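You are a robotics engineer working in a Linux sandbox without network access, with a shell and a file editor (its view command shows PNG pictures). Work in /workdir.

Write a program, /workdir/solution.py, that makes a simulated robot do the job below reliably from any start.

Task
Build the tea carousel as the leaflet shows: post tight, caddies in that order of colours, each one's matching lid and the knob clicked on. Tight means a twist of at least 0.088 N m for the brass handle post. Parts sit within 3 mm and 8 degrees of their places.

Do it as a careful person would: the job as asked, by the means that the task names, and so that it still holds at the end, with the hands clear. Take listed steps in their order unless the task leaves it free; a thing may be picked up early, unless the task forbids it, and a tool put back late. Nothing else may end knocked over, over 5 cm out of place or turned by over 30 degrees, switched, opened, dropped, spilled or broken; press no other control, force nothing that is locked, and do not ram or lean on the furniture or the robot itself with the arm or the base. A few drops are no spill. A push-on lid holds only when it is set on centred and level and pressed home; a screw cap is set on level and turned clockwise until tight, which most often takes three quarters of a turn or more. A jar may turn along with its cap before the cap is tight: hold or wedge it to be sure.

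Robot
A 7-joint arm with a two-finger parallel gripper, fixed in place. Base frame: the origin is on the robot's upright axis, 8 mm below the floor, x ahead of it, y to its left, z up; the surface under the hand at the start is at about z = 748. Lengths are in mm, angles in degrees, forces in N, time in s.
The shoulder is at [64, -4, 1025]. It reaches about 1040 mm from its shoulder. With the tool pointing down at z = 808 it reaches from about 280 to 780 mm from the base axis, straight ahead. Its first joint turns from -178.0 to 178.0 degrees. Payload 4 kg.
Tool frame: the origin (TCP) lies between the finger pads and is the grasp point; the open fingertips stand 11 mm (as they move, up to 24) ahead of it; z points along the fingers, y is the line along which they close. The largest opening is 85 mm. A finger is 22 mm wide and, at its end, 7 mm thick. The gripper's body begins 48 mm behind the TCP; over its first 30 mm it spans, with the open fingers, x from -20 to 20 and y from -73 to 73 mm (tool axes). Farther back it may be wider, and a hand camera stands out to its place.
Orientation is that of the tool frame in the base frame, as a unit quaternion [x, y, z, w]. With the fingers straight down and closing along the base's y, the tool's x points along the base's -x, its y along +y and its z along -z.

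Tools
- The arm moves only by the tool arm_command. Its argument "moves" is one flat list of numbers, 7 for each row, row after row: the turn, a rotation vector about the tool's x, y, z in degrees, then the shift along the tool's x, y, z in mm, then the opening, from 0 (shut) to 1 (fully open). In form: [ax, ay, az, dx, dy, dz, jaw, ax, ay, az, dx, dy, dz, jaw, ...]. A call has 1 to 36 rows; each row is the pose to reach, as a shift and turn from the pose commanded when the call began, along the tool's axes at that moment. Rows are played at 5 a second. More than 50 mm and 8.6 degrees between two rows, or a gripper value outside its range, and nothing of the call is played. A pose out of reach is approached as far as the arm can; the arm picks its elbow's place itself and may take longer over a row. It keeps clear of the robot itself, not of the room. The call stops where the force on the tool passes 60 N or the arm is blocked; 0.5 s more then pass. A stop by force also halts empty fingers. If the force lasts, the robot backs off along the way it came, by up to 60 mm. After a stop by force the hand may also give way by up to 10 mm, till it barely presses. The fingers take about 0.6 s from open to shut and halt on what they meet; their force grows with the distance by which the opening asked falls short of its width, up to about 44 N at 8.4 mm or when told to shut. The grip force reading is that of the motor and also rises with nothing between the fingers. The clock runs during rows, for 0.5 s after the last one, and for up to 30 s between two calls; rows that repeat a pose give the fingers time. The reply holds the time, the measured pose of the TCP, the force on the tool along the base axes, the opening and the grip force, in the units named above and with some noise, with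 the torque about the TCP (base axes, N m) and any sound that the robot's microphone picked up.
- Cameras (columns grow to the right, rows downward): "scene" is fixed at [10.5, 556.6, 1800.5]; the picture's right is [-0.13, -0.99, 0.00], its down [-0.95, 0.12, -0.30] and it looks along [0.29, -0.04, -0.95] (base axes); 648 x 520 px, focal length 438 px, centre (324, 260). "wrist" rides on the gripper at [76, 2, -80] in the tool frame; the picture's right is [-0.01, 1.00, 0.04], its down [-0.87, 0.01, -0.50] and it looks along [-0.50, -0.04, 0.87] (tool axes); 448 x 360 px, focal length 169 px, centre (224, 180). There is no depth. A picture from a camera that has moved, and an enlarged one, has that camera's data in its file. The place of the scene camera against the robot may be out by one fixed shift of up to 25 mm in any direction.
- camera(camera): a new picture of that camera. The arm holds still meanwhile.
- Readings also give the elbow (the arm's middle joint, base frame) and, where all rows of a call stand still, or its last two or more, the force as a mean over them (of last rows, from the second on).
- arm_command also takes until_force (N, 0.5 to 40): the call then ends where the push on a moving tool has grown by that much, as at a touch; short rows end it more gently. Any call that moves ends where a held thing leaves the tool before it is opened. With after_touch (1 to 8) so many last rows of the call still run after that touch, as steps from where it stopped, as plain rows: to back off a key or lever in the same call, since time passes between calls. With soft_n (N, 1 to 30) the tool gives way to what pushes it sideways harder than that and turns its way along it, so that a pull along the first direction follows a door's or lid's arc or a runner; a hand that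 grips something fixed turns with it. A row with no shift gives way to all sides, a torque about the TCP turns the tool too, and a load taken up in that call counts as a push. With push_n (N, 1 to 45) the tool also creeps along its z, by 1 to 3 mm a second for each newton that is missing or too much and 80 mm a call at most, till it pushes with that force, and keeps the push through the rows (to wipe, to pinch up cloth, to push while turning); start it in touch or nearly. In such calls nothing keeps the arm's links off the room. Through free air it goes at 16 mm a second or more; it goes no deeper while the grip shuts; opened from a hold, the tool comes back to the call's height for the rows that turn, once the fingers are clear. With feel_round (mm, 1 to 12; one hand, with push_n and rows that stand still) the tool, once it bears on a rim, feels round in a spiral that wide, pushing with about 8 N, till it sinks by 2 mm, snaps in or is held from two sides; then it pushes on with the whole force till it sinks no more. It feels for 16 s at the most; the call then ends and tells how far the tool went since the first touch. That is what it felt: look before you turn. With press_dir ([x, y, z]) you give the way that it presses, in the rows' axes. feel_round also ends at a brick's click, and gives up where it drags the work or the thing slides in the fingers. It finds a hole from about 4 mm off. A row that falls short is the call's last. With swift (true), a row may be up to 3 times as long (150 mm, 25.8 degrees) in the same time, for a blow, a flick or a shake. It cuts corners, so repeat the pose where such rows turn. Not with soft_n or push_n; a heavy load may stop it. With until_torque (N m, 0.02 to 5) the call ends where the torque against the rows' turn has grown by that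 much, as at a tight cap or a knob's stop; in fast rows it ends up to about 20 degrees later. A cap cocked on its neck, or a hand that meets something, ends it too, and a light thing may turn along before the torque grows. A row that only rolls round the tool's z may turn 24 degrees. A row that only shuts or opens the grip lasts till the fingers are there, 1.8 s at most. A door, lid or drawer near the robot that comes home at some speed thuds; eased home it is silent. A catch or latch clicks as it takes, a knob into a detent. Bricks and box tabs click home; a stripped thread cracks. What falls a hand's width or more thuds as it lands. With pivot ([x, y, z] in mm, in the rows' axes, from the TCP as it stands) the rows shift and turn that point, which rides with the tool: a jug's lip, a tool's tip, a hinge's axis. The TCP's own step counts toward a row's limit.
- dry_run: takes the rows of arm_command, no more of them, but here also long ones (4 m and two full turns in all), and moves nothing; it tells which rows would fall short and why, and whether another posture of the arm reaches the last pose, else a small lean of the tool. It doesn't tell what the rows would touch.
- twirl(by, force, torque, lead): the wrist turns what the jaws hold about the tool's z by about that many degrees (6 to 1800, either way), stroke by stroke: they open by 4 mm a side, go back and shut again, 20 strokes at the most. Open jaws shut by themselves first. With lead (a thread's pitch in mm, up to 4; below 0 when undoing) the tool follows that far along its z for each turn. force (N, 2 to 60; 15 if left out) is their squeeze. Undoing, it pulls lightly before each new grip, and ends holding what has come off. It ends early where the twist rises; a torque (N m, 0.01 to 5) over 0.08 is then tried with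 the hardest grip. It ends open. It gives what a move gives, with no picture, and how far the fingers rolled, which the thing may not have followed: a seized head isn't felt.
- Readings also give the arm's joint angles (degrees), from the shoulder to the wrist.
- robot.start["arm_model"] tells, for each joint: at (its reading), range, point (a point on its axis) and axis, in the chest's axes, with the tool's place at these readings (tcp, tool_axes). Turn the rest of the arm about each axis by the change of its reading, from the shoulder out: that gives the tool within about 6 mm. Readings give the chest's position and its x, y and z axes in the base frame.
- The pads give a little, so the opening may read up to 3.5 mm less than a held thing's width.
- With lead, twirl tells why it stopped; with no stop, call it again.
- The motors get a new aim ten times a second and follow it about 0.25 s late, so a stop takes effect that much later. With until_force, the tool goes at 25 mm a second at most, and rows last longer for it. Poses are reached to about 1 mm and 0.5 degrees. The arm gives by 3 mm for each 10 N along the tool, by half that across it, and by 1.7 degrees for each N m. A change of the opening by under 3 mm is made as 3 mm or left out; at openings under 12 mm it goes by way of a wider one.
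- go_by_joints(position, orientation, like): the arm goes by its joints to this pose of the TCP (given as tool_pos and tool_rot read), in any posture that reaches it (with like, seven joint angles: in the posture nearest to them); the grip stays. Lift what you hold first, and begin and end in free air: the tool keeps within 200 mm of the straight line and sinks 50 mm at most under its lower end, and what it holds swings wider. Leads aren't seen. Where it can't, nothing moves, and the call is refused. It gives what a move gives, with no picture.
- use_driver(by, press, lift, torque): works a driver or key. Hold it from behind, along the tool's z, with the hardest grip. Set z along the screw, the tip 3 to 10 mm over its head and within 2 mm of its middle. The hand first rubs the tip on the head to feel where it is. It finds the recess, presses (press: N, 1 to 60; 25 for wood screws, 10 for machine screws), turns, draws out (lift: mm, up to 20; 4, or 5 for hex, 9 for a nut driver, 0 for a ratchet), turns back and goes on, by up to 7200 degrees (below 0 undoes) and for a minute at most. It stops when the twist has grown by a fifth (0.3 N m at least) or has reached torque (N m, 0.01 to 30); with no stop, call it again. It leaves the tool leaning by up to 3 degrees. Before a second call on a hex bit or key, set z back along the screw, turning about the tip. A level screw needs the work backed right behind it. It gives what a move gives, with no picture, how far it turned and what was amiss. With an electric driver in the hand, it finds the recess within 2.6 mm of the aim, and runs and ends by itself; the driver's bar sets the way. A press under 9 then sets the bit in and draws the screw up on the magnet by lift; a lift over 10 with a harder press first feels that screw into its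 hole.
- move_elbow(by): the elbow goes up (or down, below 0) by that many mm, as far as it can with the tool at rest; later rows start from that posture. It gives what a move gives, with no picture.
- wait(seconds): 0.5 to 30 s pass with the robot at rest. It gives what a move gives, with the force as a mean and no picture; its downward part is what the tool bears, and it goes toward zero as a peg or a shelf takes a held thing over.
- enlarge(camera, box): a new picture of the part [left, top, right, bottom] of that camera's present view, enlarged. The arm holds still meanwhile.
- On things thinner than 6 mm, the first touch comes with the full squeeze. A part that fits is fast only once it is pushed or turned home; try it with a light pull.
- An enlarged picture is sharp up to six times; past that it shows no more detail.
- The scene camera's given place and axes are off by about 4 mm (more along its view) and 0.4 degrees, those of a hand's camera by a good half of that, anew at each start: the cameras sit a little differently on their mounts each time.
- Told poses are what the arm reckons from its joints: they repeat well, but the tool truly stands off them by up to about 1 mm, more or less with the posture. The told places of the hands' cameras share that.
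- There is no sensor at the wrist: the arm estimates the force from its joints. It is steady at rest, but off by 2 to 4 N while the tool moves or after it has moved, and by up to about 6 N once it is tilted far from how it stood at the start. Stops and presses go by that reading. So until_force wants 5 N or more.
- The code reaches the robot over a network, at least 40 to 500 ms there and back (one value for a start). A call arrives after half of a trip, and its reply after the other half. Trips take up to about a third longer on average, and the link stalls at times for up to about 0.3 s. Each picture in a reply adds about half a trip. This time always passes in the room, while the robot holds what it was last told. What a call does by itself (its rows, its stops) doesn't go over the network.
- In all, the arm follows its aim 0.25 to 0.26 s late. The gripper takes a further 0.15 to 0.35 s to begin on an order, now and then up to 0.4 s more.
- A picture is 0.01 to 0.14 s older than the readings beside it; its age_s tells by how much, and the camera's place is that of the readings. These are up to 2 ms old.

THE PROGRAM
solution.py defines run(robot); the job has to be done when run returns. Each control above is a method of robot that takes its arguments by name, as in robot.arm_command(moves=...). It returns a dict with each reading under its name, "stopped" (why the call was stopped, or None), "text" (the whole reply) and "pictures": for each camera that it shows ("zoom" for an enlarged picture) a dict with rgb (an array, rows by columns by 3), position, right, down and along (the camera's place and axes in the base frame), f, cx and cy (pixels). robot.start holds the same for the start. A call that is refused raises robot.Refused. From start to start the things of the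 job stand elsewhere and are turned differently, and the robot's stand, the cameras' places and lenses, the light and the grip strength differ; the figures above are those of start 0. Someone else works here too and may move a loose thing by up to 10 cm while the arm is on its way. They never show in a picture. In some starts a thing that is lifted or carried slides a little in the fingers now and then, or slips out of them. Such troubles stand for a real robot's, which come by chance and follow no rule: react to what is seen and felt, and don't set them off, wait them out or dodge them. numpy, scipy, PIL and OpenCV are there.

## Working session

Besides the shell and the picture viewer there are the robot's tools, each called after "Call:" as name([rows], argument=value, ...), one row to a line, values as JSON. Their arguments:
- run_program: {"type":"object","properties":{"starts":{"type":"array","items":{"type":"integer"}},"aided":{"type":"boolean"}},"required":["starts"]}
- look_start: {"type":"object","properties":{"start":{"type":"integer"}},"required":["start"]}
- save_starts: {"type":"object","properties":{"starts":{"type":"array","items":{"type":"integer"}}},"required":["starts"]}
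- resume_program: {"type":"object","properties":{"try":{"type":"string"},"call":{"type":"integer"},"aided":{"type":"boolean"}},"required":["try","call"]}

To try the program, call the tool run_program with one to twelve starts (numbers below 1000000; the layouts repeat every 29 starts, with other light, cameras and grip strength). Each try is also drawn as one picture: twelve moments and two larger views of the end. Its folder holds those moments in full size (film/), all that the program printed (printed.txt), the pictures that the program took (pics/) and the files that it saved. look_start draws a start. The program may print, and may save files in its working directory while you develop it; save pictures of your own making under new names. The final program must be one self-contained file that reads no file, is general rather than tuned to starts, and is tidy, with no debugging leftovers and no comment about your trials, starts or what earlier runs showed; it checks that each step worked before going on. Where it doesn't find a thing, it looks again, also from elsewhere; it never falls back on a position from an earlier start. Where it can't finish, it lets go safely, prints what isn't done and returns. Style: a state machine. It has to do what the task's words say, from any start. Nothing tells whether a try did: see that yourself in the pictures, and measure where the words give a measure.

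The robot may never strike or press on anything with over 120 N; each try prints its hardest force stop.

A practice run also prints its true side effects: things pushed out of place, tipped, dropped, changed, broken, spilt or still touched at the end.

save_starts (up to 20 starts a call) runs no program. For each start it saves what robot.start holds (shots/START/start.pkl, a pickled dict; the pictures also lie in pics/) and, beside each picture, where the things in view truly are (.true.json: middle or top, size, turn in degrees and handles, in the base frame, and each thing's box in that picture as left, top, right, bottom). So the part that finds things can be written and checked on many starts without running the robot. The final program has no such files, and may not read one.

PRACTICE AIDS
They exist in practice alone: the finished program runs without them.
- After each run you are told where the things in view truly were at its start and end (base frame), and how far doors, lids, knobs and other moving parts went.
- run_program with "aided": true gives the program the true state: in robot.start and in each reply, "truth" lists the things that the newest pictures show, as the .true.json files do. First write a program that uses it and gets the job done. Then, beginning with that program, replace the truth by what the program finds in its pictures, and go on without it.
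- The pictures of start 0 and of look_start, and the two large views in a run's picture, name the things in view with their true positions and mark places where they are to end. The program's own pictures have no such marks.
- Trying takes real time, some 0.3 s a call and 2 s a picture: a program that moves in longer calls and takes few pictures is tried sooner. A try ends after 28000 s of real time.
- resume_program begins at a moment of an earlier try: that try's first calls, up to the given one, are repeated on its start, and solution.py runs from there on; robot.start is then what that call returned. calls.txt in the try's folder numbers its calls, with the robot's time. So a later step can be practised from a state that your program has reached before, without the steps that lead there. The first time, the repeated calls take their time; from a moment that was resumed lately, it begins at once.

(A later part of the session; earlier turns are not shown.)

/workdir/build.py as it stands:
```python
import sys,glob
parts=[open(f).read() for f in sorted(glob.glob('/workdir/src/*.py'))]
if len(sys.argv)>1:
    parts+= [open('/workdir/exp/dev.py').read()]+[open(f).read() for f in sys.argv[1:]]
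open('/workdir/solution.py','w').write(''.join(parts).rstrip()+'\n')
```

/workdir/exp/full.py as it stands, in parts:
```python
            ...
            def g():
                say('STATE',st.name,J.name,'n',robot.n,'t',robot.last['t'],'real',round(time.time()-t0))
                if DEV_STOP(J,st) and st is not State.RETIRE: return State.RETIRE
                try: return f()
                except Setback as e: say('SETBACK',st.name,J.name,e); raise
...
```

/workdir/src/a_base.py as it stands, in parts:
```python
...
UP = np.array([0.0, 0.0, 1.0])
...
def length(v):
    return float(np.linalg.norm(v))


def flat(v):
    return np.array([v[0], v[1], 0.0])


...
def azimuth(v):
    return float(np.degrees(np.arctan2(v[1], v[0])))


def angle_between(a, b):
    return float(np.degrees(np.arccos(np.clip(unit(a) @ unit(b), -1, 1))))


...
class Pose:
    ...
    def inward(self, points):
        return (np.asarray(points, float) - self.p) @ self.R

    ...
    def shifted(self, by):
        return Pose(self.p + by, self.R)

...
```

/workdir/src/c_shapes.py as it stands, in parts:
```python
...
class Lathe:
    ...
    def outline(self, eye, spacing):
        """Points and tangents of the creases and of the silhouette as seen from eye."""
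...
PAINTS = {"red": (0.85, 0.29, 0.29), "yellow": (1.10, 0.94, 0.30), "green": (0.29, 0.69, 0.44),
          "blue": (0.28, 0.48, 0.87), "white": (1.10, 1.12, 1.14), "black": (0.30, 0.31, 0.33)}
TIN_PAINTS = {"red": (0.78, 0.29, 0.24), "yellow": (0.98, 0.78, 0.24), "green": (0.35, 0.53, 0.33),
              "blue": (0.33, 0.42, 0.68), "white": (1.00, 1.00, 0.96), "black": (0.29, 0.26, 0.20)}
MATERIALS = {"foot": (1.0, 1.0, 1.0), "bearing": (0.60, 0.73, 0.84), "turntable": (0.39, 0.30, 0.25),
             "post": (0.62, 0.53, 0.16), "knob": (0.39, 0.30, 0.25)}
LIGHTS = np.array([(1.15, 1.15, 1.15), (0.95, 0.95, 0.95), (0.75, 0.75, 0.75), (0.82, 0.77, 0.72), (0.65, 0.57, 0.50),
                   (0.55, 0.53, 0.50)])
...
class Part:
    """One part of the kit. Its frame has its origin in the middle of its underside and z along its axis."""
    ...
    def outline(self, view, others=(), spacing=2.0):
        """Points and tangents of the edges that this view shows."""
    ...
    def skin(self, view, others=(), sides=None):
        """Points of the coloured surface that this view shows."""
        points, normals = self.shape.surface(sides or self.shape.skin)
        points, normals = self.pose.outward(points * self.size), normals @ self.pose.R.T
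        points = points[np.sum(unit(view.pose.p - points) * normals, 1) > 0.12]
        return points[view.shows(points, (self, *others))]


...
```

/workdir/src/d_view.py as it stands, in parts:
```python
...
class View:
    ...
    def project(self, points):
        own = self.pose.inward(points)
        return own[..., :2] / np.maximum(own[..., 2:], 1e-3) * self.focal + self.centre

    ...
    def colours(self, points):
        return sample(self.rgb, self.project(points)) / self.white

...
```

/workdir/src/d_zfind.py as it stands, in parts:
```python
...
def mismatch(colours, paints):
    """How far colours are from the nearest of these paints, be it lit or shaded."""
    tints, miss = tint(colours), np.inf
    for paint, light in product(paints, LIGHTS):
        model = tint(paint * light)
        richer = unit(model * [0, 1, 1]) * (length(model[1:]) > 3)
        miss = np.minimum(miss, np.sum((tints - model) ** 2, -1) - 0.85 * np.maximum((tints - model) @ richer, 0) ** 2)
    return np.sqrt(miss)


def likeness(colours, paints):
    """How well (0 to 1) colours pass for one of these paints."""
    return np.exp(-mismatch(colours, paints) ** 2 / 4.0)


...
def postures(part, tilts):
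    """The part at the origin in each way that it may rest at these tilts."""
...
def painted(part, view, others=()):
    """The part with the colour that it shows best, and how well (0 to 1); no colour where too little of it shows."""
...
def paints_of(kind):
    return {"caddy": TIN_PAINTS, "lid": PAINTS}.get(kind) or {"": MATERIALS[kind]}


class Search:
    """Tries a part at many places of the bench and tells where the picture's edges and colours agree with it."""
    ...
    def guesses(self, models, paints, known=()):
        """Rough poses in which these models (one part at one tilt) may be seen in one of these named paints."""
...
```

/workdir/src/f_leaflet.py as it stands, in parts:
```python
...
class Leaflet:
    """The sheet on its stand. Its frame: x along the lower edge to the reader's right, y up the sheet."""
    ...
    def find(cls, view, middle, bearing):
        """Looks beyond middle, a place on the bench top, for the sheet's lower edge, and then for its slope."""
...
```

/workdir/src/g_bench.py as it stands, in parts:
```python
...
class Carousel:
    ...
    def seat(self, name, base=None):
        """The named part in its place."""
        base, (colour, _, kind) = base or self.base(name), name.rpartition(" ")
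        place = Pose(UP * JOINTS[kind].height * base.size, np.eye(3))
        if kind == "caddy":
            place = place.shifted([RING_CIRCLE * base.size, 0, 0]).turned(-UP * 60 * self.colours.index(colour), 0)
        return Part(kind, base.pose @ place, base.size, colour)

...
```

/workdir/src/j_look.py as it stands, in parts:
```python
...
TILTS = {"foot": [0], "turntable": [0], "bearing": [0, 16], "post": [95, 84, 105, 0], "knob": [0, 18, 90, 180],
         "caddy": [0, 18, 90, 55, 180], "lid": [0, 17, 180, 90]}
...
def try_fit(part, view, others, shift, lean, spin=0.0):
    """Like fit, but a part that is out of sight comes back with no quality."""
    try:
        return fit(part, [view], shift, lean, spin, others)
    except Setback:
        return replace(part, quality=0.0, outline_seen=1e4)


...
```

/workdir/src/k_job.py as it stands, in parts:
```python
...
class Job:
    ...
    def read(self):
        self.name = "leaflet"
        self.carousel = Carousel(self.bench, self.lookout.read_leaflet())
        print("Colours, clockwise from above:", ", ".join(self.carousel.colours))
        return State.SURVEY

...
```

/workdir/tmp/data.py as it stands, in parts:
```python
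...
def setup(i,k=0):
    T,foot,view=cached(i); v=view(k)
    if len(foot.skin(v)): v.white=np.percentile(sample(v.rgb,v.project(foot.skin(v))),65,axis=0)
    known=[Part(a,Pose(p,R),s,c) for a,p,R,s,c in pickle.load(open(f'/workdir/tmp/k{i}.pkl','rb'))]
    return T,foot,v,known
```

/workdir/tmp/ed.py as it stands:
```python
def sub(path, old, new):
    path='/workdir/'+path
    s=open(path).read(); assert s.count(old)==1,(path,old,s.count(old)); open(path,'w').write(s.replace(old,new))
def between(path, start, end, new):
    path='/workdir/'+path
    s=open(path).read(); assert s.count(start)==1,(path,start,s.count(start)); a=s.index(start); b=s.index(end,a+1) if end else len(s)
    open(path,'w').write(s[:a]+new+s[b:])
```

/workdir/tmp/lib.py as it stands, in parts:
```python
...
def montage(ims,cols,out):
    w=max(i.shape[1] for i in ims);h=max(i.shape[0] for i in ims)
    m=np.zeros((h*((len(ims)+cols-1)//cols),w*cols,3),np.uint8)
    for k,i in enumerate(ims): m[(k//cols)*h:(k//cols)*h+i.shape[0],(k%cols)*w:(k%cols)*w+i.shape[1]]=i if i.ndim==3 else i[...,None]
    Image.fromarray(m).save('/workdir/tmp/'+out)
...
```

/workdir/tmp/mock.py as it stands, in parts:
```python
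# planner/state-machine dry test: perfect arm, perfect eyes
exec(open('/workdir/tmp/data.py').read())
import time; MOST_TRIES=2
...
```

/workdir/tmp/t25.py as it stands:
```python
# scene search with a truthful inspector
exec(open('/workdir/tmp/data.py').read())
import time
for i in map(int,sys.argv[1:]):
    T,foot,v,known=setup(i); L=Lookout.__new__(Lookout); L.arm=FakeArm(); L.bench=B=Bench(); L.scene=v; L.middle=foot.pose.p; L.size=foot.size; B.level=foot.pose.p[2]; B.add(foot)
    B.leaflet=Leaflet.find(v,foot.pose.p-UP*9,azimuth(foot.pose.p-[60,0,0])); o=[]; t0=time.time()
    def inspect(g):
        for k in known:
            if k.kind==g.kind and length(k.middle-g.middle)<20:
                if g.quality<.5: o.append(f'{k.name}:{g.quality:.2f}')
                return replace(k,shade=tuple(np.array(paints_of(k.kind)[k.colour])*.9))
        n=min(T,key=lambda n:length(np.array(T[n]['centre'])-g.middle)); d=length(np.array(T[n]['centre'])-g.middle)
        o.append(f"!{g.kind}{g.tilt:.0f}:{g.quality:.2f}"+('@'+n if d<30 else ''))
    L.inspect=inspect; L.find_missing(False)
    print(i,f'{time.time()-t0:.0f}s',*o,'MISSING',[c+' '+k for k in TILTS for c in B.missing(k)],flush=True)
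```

```bash
cd /workdir && export OMP_NUM_THREADS=1 && cat tmp/data.py tmp/par && cat > tmp/t26.py <<'E'
exec(open('/workdir/tmp/data.py').read())
for i,n in((3,'green caddy'),(11,'red caddy'),(7,None),(8,None)):
    T,foot,v,known=setup(i)
    if n is None: n=[k.name for k in known if k.kind=='caddy' and k.tilt>40][0]
    me=[k for k in known if k.name==n][0]; known=[k for k in known if k is not me]; c=me.middle
    col=v.colours(me.skin(v,known)); print(i,n,'tilt',me.tilt,'shade',np.median(col,0).round(2),'like tin',likeness(col,[TIN_PAINTS[me.colour]]).mean(),'like paint',likeness(col,[PAINTS[me.colour]]).mean(), painted(me,v,known)[0].colour)
    L=Leaflet.find(v,foot.pose.p-UP*9,azimuth(foot.pose.p-[60,0,0])); print('in leaflet frame',L.pose.inward(c).round(), 'slope',angle_between(L.pose.R[:,2],UP))
    for scr in ([],[replace(L,pose=L.pose.shifted(L.pose.R[:,1]*75))]):
      S=Search(v,flat(c)+UP*(foot.pose.p[2]-4.5),80,scr); print('open',S.open[40,40])
      for t in TILTS['caddy']:
        print(t,[(round(g.quality,2),g.colour,round(length(g.middle-c))) for g in S.guesses(postures(Part('caddy',foot.pose,foot.size),[t]),{n.split()[0]:TIN_PAINTS[n.split()[0]]},known)[:2]])
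E
python3 tmp/t26.py
```

```text
exec(open('/workdir/tmp/lib.py').read())
STARTS=[0,1,2,3,4,5,6,7,8,9,10,11,12,15]
class FakeArm(Arm):
    def __init__(s): s.shoulder=np.array([60,0,1025.]); s.upper=420.8; s.fore=314.3; s.hand=310
def short(n):
    w=n.split()
    return (w[0]+' '+w[-1]) if w[-1] in('lid','caddy') else w[-1]
class D:
    def __init__(s,i):
        s.i=i; P=s.P=load_run(('012' if i in(1,15) else '013')+f'_start{i}/../'+('012' if i in(1,15) else '013')+f'_start{i}/.')
        s.T={}
        for t in json.load(open(f'/workdir/shots/{i}/pics/000_scene.true.json'))['things']: s.T[short(t['name'])]=t
        for p in P:
            for n,t in p['truth'].items(): s.T[short(n)]=t
        s.size=(s.T['turntable']['size'][0]+s.T['foot']['size'][0])/324
        e=s.eye=HandCamera.__new__(HandCamera); e.plain=View.of(P[0]); tool=P[0]['tool']
        e.told=Pose(tool.inward(e.plain.pose.p),tool.R.T@e.plain.pose.R); e.error=np.zeros(6); e.arm=FakeArm()
        f=s.T['foot']; s.foot=Part('foot',Pose(np.array([*f['centre'][:2],(f['foot_top_z'][0]+f['foot_top_z'][1]+f['centre'][2])/3-43*s.size]),np.eye(3)),s.size)
        if os.path.exists(f'/workdir/tmp/cal{i}.pkl'): e.error,s.cp,s.cs=pickle.load(open(f'/workdir/tmp/cal{i}.pkl','rb'))
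    def hand(s,p):
        v=View.of(p); v.pose=s.eye.place(p['tool']); v.blinds=(HandShadow(p['tool'],p['w'],1.5),); return v
    def mos(s,k): return stitch(s.P[k],s.P[k+1:k+10],3)
    def scene(s): return View.of(s.mos(1))
    def over(s,k): return s.hand(s.mos([11,21,31,47][k]))
    def shots(s): return s.P[41:47]
np.set_printoptions(linewidth=200,suppress=True)
def cached(i):
    f=f'/workdir/tmp/d{i}.pkl'
    if not os.path.exists(f):
        d=D(i); m=[d.mos(k) for k in (1,11,21,31,47) if k<len(d.P)]
        for x in m: x['rgb']=np.clip(x['rgb']+.5,0,255).astype('u1')
        v=View.of(m[0]); foot=Part('foot',Pose(d.cp,np.eye(3)),d.cs)
        g=max((fit(foot.at(foot.pose.shifted([a,b,0])),[v],(8,8,20),.3) for a in(-15,0,15) for b in (-15,0,15)),key=lambda p:p.quality); g=fit(g,[v],(3,3,12),.3)
        print(i,'scene shift',(foot.pose.p-g.pose.p).round(1),round(g.quality,2))
        m[0]['position']=m[0]['position']+foot.pose.p-g.pose.p
        pickle.dump((d.T,foot,m,[None]+[d.eye.place(x['tool']) for x in m[1:]]),open(f,'wb'))
    T,foot,m,ps=pickle.load(open(f,'rb'))
    def view(k):
        v=View.of(m[k])
        if k: v.pose=ps[k]; v.blinds=(HandShadow(m[k]['tool'],m[k]['w'],1.5),)
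        return v
    return T,foot,view
def setup(i,k=0):
    T,foot,view=cached(i); v=view(k)
    if len(foot.skin(v)): v.white=np.percentile(sample(v.rgb,v.project(foot.skin(v))),65,axis=0)
    known=[Part(a,Pose(p,R),s,c) for a,p,R,s,c in pickle.load(open(f'/workdir/tmp/k{i}.pkl','rb'))]
    return T,foot,v,known
#!/bin/bash
export OMP_NUM_THREADS=1 OPENBLAS_NUM_THREADS=1; cd /workdir; (python3 $1 0 1 2 3 4 5 6 > tmp/o1 2>&1 & python3 $1 7 8 9 10 11 12 15 > tmp/o2 2>&1; wait); cat tmp/o1 tmp/o2
3 green caddy tilt 71.94672063258656 shade [0.28 0.27 0.18] like tin 0.34391919043721275 like paint 0.30862162879771027 black
in leaflet frame [268.  14.  38.] slope 61.0
open True
0 [(0.26, 'black', 20), (0.22, 'white', 70)]
18 [(0.3, 'black', 19), (0.25, 'white', 73)]
90 [(0.09, 'black', 22)]
55 [(0.12, 'black', 24)]
180 [(0.1, 'green', 23)]
open True
0 [(0.26, 'black', 20), (0.22, 'white', 70)]
18 [(0.3, 'black', 19), (0.25, 'white', 73)]
90 [(0.09, 'black', 22)]
55 [(0.12, 'black', 24)]
180 [(0.1, 'green', 23)]
11 red caddy tilt 88.6933199546523 shade [0.73 0.23 0.25] like tin 0.570840629304774 like paint 0.8126881676722105 red
in leaflet frame [183.  -0.  47.] slope 59.00000000000001
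open True
0 [(0.21, 'white', 32), (0.13, 'white', 79)]
18 [(0.38, '', 29), (0.18, '', 80)]
90 [(0.15, 'white', 10)]
55 [(0.13, 'red', 20)]
180 [(0.15, 'red', 21), (0.06, 'white', 80)]
open True
0 [(0.21, 'white', 32), (0.13, 'white', 79)]
18 [(0.38, '', 29), (0.18, '', 80)]
90 [(0.15, 'white', 10)]
55 [(0.13, 'red', 20)]
180 [(0.15, 'red', 21), (0.06, 'white', 80)]
7 red caddy tilt 89.27515883195787 shade [0.69 0.2  0.15] like tin 0.8000872415650683 like paint 0.7986201966555346 red
in leaflet frame [314.   2.  46.] slope 59.00000000000001
open True
0 [(0.21, 'white', 73), (0.19, 'black', 34)]
18 [(0.26, 'black', 30), (0.21, 'white', 54)]
90 [(0.61, 'red', 1)]
55 [(0.25, 'red', 19)]
180 [(0.19, 'red', 20), (0.06, 'black', 79)]
open True
0 [(0.21, 'white', 73), (0.19, 'black', 34)]
18 [(0.26, 'black', 30), (0.21, 'white', 54)]
90 [(0.61, 'red', 1)]
55 [(0.25, 'red', 19)]
180 [(0.19, 'red', 20), (0.06, 'black', 79)]
8 white caddy tilt 88.67424830096024 shade [0.82 0.78 0.71] like tin 0.9817941015355023 like paint 0.9520087394381448 white
in leaflet frame [734.   6.  38.] slope 59.99999999999999
open True
0 [(0.23, 'white', 71), (0.2, 'white', 71)]
18 [(0.43, 'white', 21), (0.28, 'white', 78)]
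90 [(0.7, 'white', 3), (0.31, 'white', 39)]
55 [(0.44, 'white', 23), (0.32, 'white', 42)]
180 [(0.23, 'white', 65), (0.22, 'white', 73)]
open True
0 [(0.23, 'white', 71), (0.2, 'white', 71)]
18 [(0.43, 'white', 21), (0.28, 'white', 78)]
90 [(0.7, 'white', 3), (0.31, 'white', 39)]
55 [(0.44, 'white', 23), (0.32, 'white', 42)]
180 [(0.23, 'white', 65), (0.22, 'white', 73)]
```

```bash
cd /workdir && export OMP_NUM_THREADS=1 && cat tmp/lib.py && cat > tmp/t27.py <<'E'
exec(open('/workdir/tmp/data.py').read())
ims=[]
for i,n in((3,'green caddy'),(11,'red caddy')):
    T,foot,v,known=setup(i)
    me=[k for k in known if k.name==n][0]; known=[k for k in known if k is not me]; c=me.middle; print(T[n], c, me.axis)
    for ov in (0,1):
        u=v.project(c).astype(int); im=np.clip(v.rgb,0,255).astype('u1')[u[1]-60:u[1]+60,u[0]-60:u[0]+60]; im=cv2.resize(im,None,fx=4,fy=4,interpolation=cv2.INTER_CUBIC)
        if ov:
            for q in v.project(me.outline(v)[0]): cv2.circle(im,tuple(((q-u+60+.5)*4).astype(int)),1,(0,255,255),-1)
        ims.append(im)
    g=try_fit(me,v,known,2,8); print(g.quality,g.middle,g.tilt)
montage(ims,2,'a.png')
E
python3 tmp/t27.py
```

```text
import glob,json,os,sys,pickle
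for f in sorted(glob.glob('/workdir/src/*.py')): exec(compile(open(f).read(),f,'exec'))
from PIL import Image
def load_pic(f):
    d=json.load(open(f[:-4]+'.json')); d={k:np.array(v) if isinstance(v,list) else v for k,v in d.items()}
    d['rgb']=np.array(Image.open(f).convert('RGB')); d['file']=f; return d
def load_run(d):
    d=f'/workdir/runs/{d}' if os.path.isdir(f'/workdir/runs/{d}') else sorted(glob.glob(f'/workdir/runs/{d}*'))[0]
    meta=json.load(open(d+'/meta.json')); fs=[f for f in sorted(glob.glob(d+'/pics/*.png'),key=lambda f:int(os.path.basename(f).split('_')[0])) if not os.path.basename(f).startswith('000')]
    out=[]
    for (n,m),f in zip(meta.items(),fs[-len(meta):]):
        p=load_pic(f); p.update(n=int(n),cam=m['cam'],tool=Pose(np.array(m['pos']),Rotation.from_quat(m['rot']).as_matrix()),w=m['w'],truth={t['name']:t for t in m['truth'] or []}); out.append(p)
    return out
def montage(ims,cols,out):
    w=max(i.shape[1] for i in ims);h=max(i.shape[0] for i in ims)
    m=np.zeros((h*((len(ims)+cols-1)//cols),w*cols,3),np.uint8)
    for k,i in enumerate(ims): m[(k//cols)*h:(k//cols)*h+i.shape[0],(k%cols)*w:(k%cols)*w+i.shape[1]]=i if i.ndim==3 else i[...,None]
    Image.fromarray(m).save('/workdir/tmp/'+out)
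def draw(view,parts,others=(),k=2,crop=None,names=False,spacing=1.5):
    im=cv2.resize(np.clip(view.rgb,0,255).astype('u1'),None,fx=k,fy=k,interpolation=cv2.INTER_CUBIC if k>=1 else cv2.INTER_AREA)
    for p in parts:
        pts,_=p.outline(view,[o for o in others if o is not p],max(spacing,3*view.pixel_size(p.middle)/k))
        for u in (view.project(pts)+.5)*k-.5:
            x,y=np.round(u).astype(int); im[y:y+1+(k>=2),x:x+1+(k>=2)]=(255,0,255) if p.colour!='red' else (0,255,255)
        if names:
            u=(view.project(p.middle)*k).astype(int); cv2.putText(im,f'{p.name} {p.quality:.2f}',(int(u[0])-40,int(u[1])),0,.4,(0,255,0))
    return im
def upright(kind,c,s,colour=''):
    return Part(kind,Pose(np.array(c,float)-UP*SHAPES[kind].height*s/2,np.eye(3)),s,colour)
{'name': 'green tea caddy', 'centre': [460.0, 658.0, 764.0], 'size': [42.0, 42.0, 57.0], 'yaw': -90.0, 'tilt': 55, 'foot_top_z': [724.0, 805.0]} [455.56307666 655.07818895 763.08354644] [0.72207623 0.61852012 0.30990125]
0.6944834292972053 [459.76507385 657.84695078 765.36492854] 55.18859494689889
{'name': 'red tea caddy', 'centre': [526.0, 658.0, 752.0], 'size': [42.0, 42.0, 57.0], 'yaw': 131.0, 'tilt': 90, 'foot_top_z': [729.0, 776.0]} [524.65279194 657.52083287 755.84737668] [0.75835933 0.65143773 0.02280389]
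0.6106901479381549 [524.86453684 657.7189806  755.23277659] 88.63768419557493
```

View /workdir/tmp/a.png

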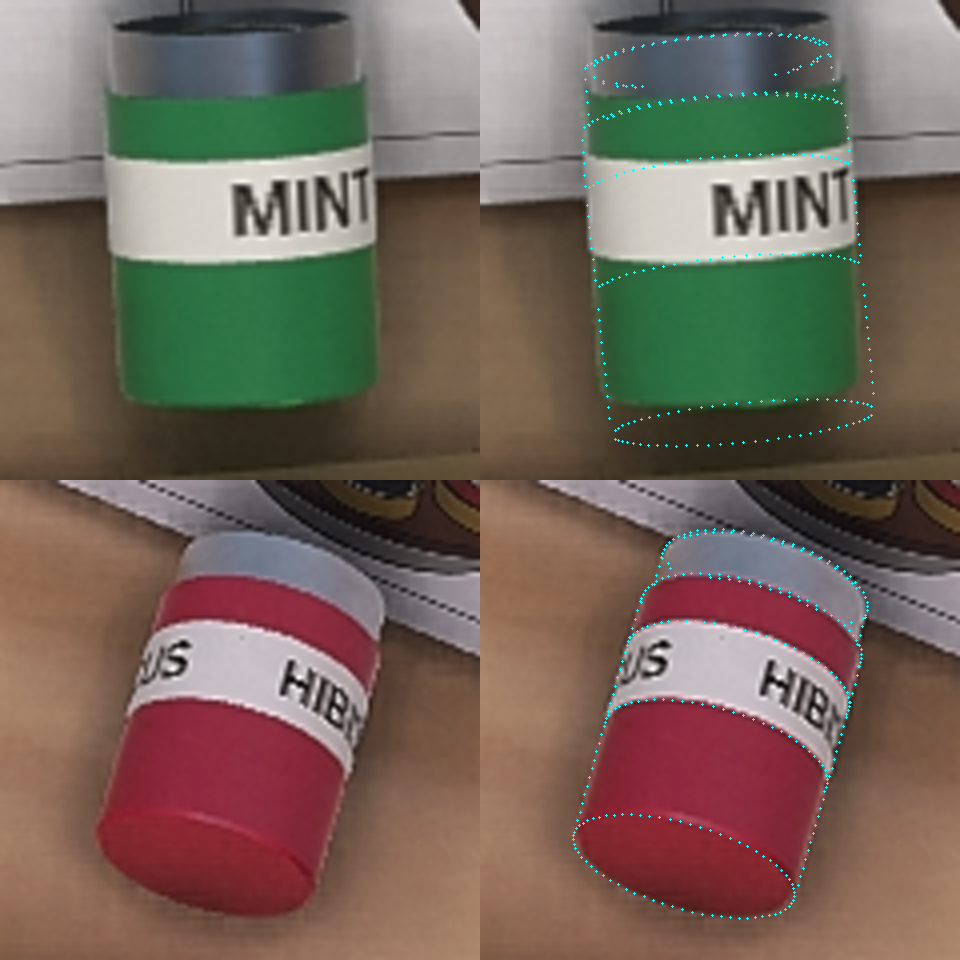

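```bash
cd /workdir && export OMP_NUM_THREADS=1 && cat tmp/t24.py && python3 tmp/t24.py | tail -20; cat > tmp/e.py <<'E'
exec(open('/workdir/tmp/ed.py').read())
sub('src/d_zfind.py','for paint, light in product(paints, LIGHTS):','for paint, light in product(np.reshape(list(paints), (-1, 3)), LIGHTS):')
sub('src/d_zfind.py','''    return {"caddy": TIN_PAINTS, "lid": PAINTS}.get(kind) or {"": MATERIALS[kind]}''',
'''    if kind == "caddy":
        return {colour: (PAINTS[colour], SIDE_PAINTS[colour]) for colour in PAINTS}
    return PAINTS if kind == "lid" else {"": MATERIALS[kind]}''')
sub('src/c_shapes.py','''TIN_PAINTS = {"red": (0.78, 0.29, 0.24), "yellow": (0.98, 0.78, 0.24), "green": (0.35, 0.53, 0.33),
              "blue"''','''SIDE_PAINTS = {"red": (0.78, 0.29, 0.24), "yellow": (0.98, 0.78, 0.24), "green": (0.35, 0.53, 0.33),
               "blue"''')
E
python3 tmp/e.py; grep -n TIN_PAINTS -r src tmp/*.py | cut -c1-150
```

```text
exec(open('/workdir/tmp/dump.py').read())
T={"red":(.78,.29,.24),"yellow":(.98,.78,.24),"green":(.35,.53,.33),"blue":(.33,.42,.68),"white":(1.0,1.0,.96),"black":(.29,.26,.20)}
out=[]
for name in ['015_start%d'%i for i in (0,1,2,4,6,7)]:
    R=Run(name)
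    for r in R.dump:
        if r['res'] and r['res'][0] in('caddy',) and r['res'][5]>.45 and r['held'] is None and r['res'][1][2]<r['level']+25:
            v=R.view(r['n']); p=P_(r['res']); L=R.lookout(r); pts=p.skin(v,L.bench.around(p))
            t=min(v.truth.values(),key=lambda t:length(p.middle-t['centre'])); c=t['name'].split()[0]
            if length(p.middle-t['centre'])>8 or len(pts)<14: continue
            med=np.median(v.colours(pts),0); m={k:np.sqrt(-4*np.log(1e-200+likeness(med,[q]))) for k,q in T.items()}
            im=np.clip(v.rgb,0,255).astype('u1')
            for x,y in v.project(pts).round().astype(int): im[y:y+2,x:x+2]=(255,0,255)
            out.append((round(min(v for k,v in m.items() if k!=c)-m[c],1),name,r['n'],r['what'],c,med.round(2).tolist(),im))
out.sort(key=lambda o:o[0])
for o in out[:8]: print(*o[:-1])
montage([o[-1] for o in out[:3]],3,'a.png')
-0.8 015_start7 368 refit red [0.8299999833106995, 0.47999998927116394, 0.46000000834465027]
0.5 015_start2 71 id green [0.33000001311302185, 0.38999998569488525, 0.25999999046325684]
0.8 015_start0 459 refit red [0.5400000214576721, 0.3100000023841858, 0.20000000298023224]
0.9 015_start6 283 refit yellow [0.6899999976158142, 0.5699999928474426, 0.27000001072883606]
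0.9 015_start6 431 refit green [0.3400000035762787, 0.41999998688697815, 0.27000001072883606]
1.0 015_start1 44 id white [0.5099999904632568, 0.4699999988079071, 0.4099999964237213]
1.2 015_start2 37 id green [0.2800000011920929, 0.36000001430511475, 0.2199999988079071]
1.3 015_start6 70 id green [0.33000001311302185, 0.41999998688697815, 0.27000001072883606]
tmp/e.py:3:sub('src/d_zfind.py','''    return {"caddy": TIN_PAINTS, "lid": PAINTS}.get(kind) or {"": MATERIALS[kind]}''',
tmp/e.py:7:sub('src/c_shapes.py','''TIN_PAINTS = {"red": (0.78, 0.29, 0.24), "yellow": (0.98, 0.78, 0.24), "green": (0.35, 0.53, 0.33),
tmp/t26.py:6:    col=v.colours(me.skin(v,known)); print(i,n,'tilt',me.tilt,'shade',np.median(col,0).round(2),'like tin',likeness(col,[TIN_PAINTS[me.co
tmp/t26.py:11:        print(t,[(round(g.quality,2),g.colour,round(length(g.middle-c))) for g in S.guesses(postures(Part('caddy',foot.pose,foot.size),[
```

```bash
cd /workdir && export OMP_NUM_THREADS=1 && sed -i 's/^T={.*/T=paints_of("caddy")/' tmp/t24.py && python3 tmp/t24.py | cut -c1-60; cat > tmp/e.py <<'E'
exec(open('/workdir/tmp/data.py').read())
T,foot,v,known=setup(3)
me=[k for k in known if k.name=='green caddy'][0]; known=[k for k in known if k is not me]; known.append(try_fit(me,v,known,2,8))
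pickle.dump([(p.kind,p.pose.p,p.pose.R,p.size,p.colour) for p in known],open('/workdir/tmp/k3.pkl','wb'))
E
python3 tmp/e.py; sed -i 's/shade=tuple(np.array(paints_of(k.kind)\[k.colour\])\*.9)/shade=tuple(np.reshape(paints_of(k.kind)[k.colour],(-1,3))[0]*.9)/' tmp/t25.py; tmp/par tmp/t25.py
```

```text
-0.8 015_start7 368 refit red [0.8299999833106995, 0.4799999
0.5 015_start2 71 id green [0.33000001311302185, 0.389999985
0.8 015_start0 459 refit red [0.5400000214576721, 0.31000000
0.9 015_start6 431 refit green [0.3400000035762787, 0.419999
1.0 015_start1 44 id white [0.5099999904632568, 0.4699999988
1.1 015_start6 283 refit yellow [0.6899999976158142, 0.56999
1.1 015_start7 446 refit blue [0.3100000023841858, 0.3499999
1.2 015_start2 37 id green [0.2800000011920929, 0.3600000143
0 19s !caddy0:0.59@red caddy !caddy0:0.55 post:0.32 !caddy18:0.36@red caddy MISSING ['red caddy']
1 8s red lid:0.47 post:0.28 MISSING []
2 8s post:0.40 MISSING []
3 24s !caddy0:0.73 !caddy0:0.61@blue lid post:0.34 MISSING []
4 8s post:0.35 !lid17:0.35@red lid MISSING ['red lid']
5 8s post:0.33 MISSING []
6 8s post:0.29 MISSING []
7 17s !caddy0:0.58@blue lid !caddy0:0.58@red lid post:0.49 MISSING []
8 46s !caddy0:0.64@green lid !caddy0:0.54@blue lid !caddy0:0.51 post:0.34 !caddy18:0.46@white caddy !caddy18:0.41 !caddy18:0.38@red caddy MISSING []
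9 8s post:0.39 MISSING []
10 8s !caddy0:0.60@green lid yellow caddy:0.47 post:0.34 MISSING []
11 20s !caddy0:0.60@blue lid !caddy0:0.57@green lid yellow lid:0.48 post:0.23 !caddy18:0.38 MISSING []
12 7s post:0.48 MISSING []
15 7s post:0.38 MISSING []
```

```bash
cd /workdir && export OMP_NUM_THREADS=1 && cat tmp/mock.py; (timeout 500 python3 tmp/mock.py 3 > tmp/o1 2>&1 &  timeout 500 python3 tmp/mock.py 15 > tmp/o2 2>&1; wait); tail -n 40 tmp/o1 tmp/o2 | cut -c1-220
```

```text
# planner/state-machine dry test: perfect arm, perfect eyes
exec(open('/workdir/tmp/data.py').read())
import time; MOST_TRIES=2
class Ref(Exception): pass
class Robot:
    Refused=Ref
    def __init__(s,i):
        s.start=pickle.load(open(f'/workdir/shots/{i}/start.pkl','rb')); s.pose=Pose(np.array(s.start['tool_pos']),Rotation.from_quat(s.start['tool_rot']).as_matrix()); s.w=85; s.t=0; s.job=None; s.bad=0; s.want=0
    def camera(s,camera): return s.start
    def arm_command(s,moves,**k):
        m=np.reshape(moves,(-1,7)); assert len(m)<=36; last=Pose(np.zeros(3),np.eye(3))
        for r in m:
            p=Pose(r[3:6],turn(r[:3])); tv=turn_vector(last.R.T@p.R)
            if length(p.p-last.p)>50 or length(tv)>(24 if length(tv[:2])<1e-6 else 8.6): print('  !row too long',length(p.p-last.p),length(tv))
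            last=p; q=s.job.arm.joints(s.pose@p)
            if q is None or not (q[3]<143 and 5<q[5]<116 and abs(q[4])<150 and abs(q[6])<170): s.bad+=1; s.why=q
        s.pose=s.pose@last; s.w=max(m[-1,6]*85,s.want if m[-1,6]==0 else 0); s.t+=len(m)*.2+.9
        q=s.job.arm.joints(s.pose)
        return {'stopped':None,'text':'','tool_pos':s.pose.p,'tool_rot':Rotation.from_matrix(s.pose.R).as_quat(),'gripper_width':s.w,'force':[0,0,0],'moment':[0,0,0],'joint angles':q if q is not None else np.zeros(7)}
co=Hand.close_on
def close_on(s,grip,name): s.arm.robot.want=grip.width; co(s,grip,name)
Hand.close_on=close_on
lg=Hand.let_go
def let_go(s): lg(s); s.arm.robot.want=0
Hand.let_go=let_go
fd=Hand.feel_down
def feel_down(s,goal,*a): return fd(s,goal.raised(13 if s.load else 0),*a)
Hand.feel_down=feel_down
Lookout.find_held=lambda s,also=():1
def slide_on(s,seat,joint): s.arm.move(s.tool_for(seat,s.arm.pose))
Hand.slide_on=slide_on
ph=Hand.press_home
def press_home(s,p): ph(s,p); s.arm.clicked=True
Hand.press_home=press_home
ti=Hand.tighten
Hand.tighten=lambda s,p:ti(s,p)+.3
Lookout.glance=lambda s,p,*a:p
Lookout.refit=lambda s,p,*a:p
HandCamera.picture=lambda s,*a:1
def follow(s,c): assert s.look_at(c.anchor,1); c.follow(c.anchor)
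Lookout.follow=follow
def register(s,p):
    if not s.look_at(p,1): print('  !no viewpoint',p.name)
    s.bench.add(p); s.bench.note_board(p)
Lookout.register=register
Job.is_seated=lambda s,n:True
def tw(s): s.k=getattr(s,'k',0)+1; return s.k>4
Job.turntable_went_along=tw
pg=Job.plan_grip; tr=Planner.transfer; ld=Planner.landing; costs=[]
def transfer(s,*a,**k): r=tr(s,*a,**k); costs.append(round(r[0],1)); return r
Planner.transfer=transfer
def plan_grip(s,p):
    costs.clear(); t=time.time(); g=pg(s,p); t=time.time()-t
    print(f"{p.colour[:3]}{p.kind[:3].upper()}{'' if p.tilt<4 else round(p.tilt)}",'/'.join(map(str,costs))+(f' l{lean_of(g.tool):.0f}' if g and lean_of(g.tool)>3 else '')+(f' {t:.0f}s' if t>6 else '')+(' aside' if s.goals else ''),end=', '); return g
Job.plan_grip=plan_grip
tu=Job.turn
def turn_(s): print('T',s.turn_needed(),end=', '); return tu(s)
Job.turn=turn_
for i in map(int,sys.argv[1:]):
    T,foot,v,known=setup(i); r=Robot(i); J=r.job=Job(r); t0=time.time()
    def measure():
        L=J.lookout; L.scene=v; L.middle,L.size,J.bench.level=foot.pose.p,foot.size,foot.pose.p[2]; J.bench.add(foot); J.bench.note_board(foot)
        J.carousel=Carousel(J.bench,L.read_leaflet())
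        for n,t in T.items():
            if n not in [k.name for k in known]: print('(added',n,end=') '); known.append(upright(kind_of(n),t['centre'],foot.size,n.rpartition(' ')[0]))
        for k in known[1:]:
            if k.tilt<8 and T.get(k.name,{'tilt':0})['tilt']<4: k=k.resting(UP,flat(k.middle)+UP*(foot.pose.p[2]-8.7*(k.lowest<foot.pose.p[2]-4.5)))
            J.bench.add(k)
        for k in J.bench.others('foot'): L.register(k)
        J.bench.clutter=Clutter(v,L.middle-UP*9,[J.bench.leaflet,*J.bench.others()]); return State.CHOOSE
    J.measure=measure; J.search=lambda:State.RETIRE; Lookout.fit_carousel=None
    print('\n==',i,end=' '); J.run(); print('sim',round(r.t),'cpu',round(time.time()-t0),'bad',r.bad,r.bad and r.why is not None and r.why.round(),flush=True)
==> tmp/o1 <==

== 3 BEA 5.1/3.8/3.6 l15, TUR 3.4 l22, POS94 inf/4.2/1.0/1.1/4.2 l42 aside, POS 1.0, The post took a twist of 0.30 N m.
KNO 2.0, greCAD55 inf/inf/1.8/3.7 l20 aside, greCAD90 inf/3.7/2.0 l52 aside, greCAD 2.0, T 30, yelCAD 2.2, T 60, redCAD 2.2, T 60, blaCAD 2.2, T 60, whiCAD 2.2, T 60, bluCAD 4.0/1.1/4.0 7s, T 60, greLID 3.8, T 60, yelLID
sim 1122 cpu 86 bad 0 0

==> tmp/o2 <==

== 15 POS95 1.1 aside, redCAD 1.0 aside, FOO 1.6 l8 aside, BEA 4.5/2.8/4.5 l8, TUR 3.3 l23, POS95 inf/4.1/1.2/1.1/4.1 l43 6s aside, POS 1.2, The post took a twist of 0.30 N m.
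KNO 2.3 l7, redCAD 1.8, T 40, yelCAD 1.8, T 60, bluCAD 1.8, T 60, blaCAD5 1.8 l5, T 60, whiCAD 2.7 l8, T 60, greCAD21 3.8 l7, T 60, redLID 3.3, T 60, yelLID 3.5, T 60, bluLID 3.5, T 60, blaLID17 4.6/2.6/3.5, T 60, whiLID
sim 1156 cpu 69 bad 0 0
```

```bash
cd /workdir && sed -i 's/>=6$/>=12/' exp/full.py && tail -1 exp/full.py && python3 build.py exp/full.py && wc -l solution.py
```

```text
def DEV_STOP(J,st): return sum(v for k,v in J.tries.items() if isinstance(k,str))>=12
2315 solution.py
```

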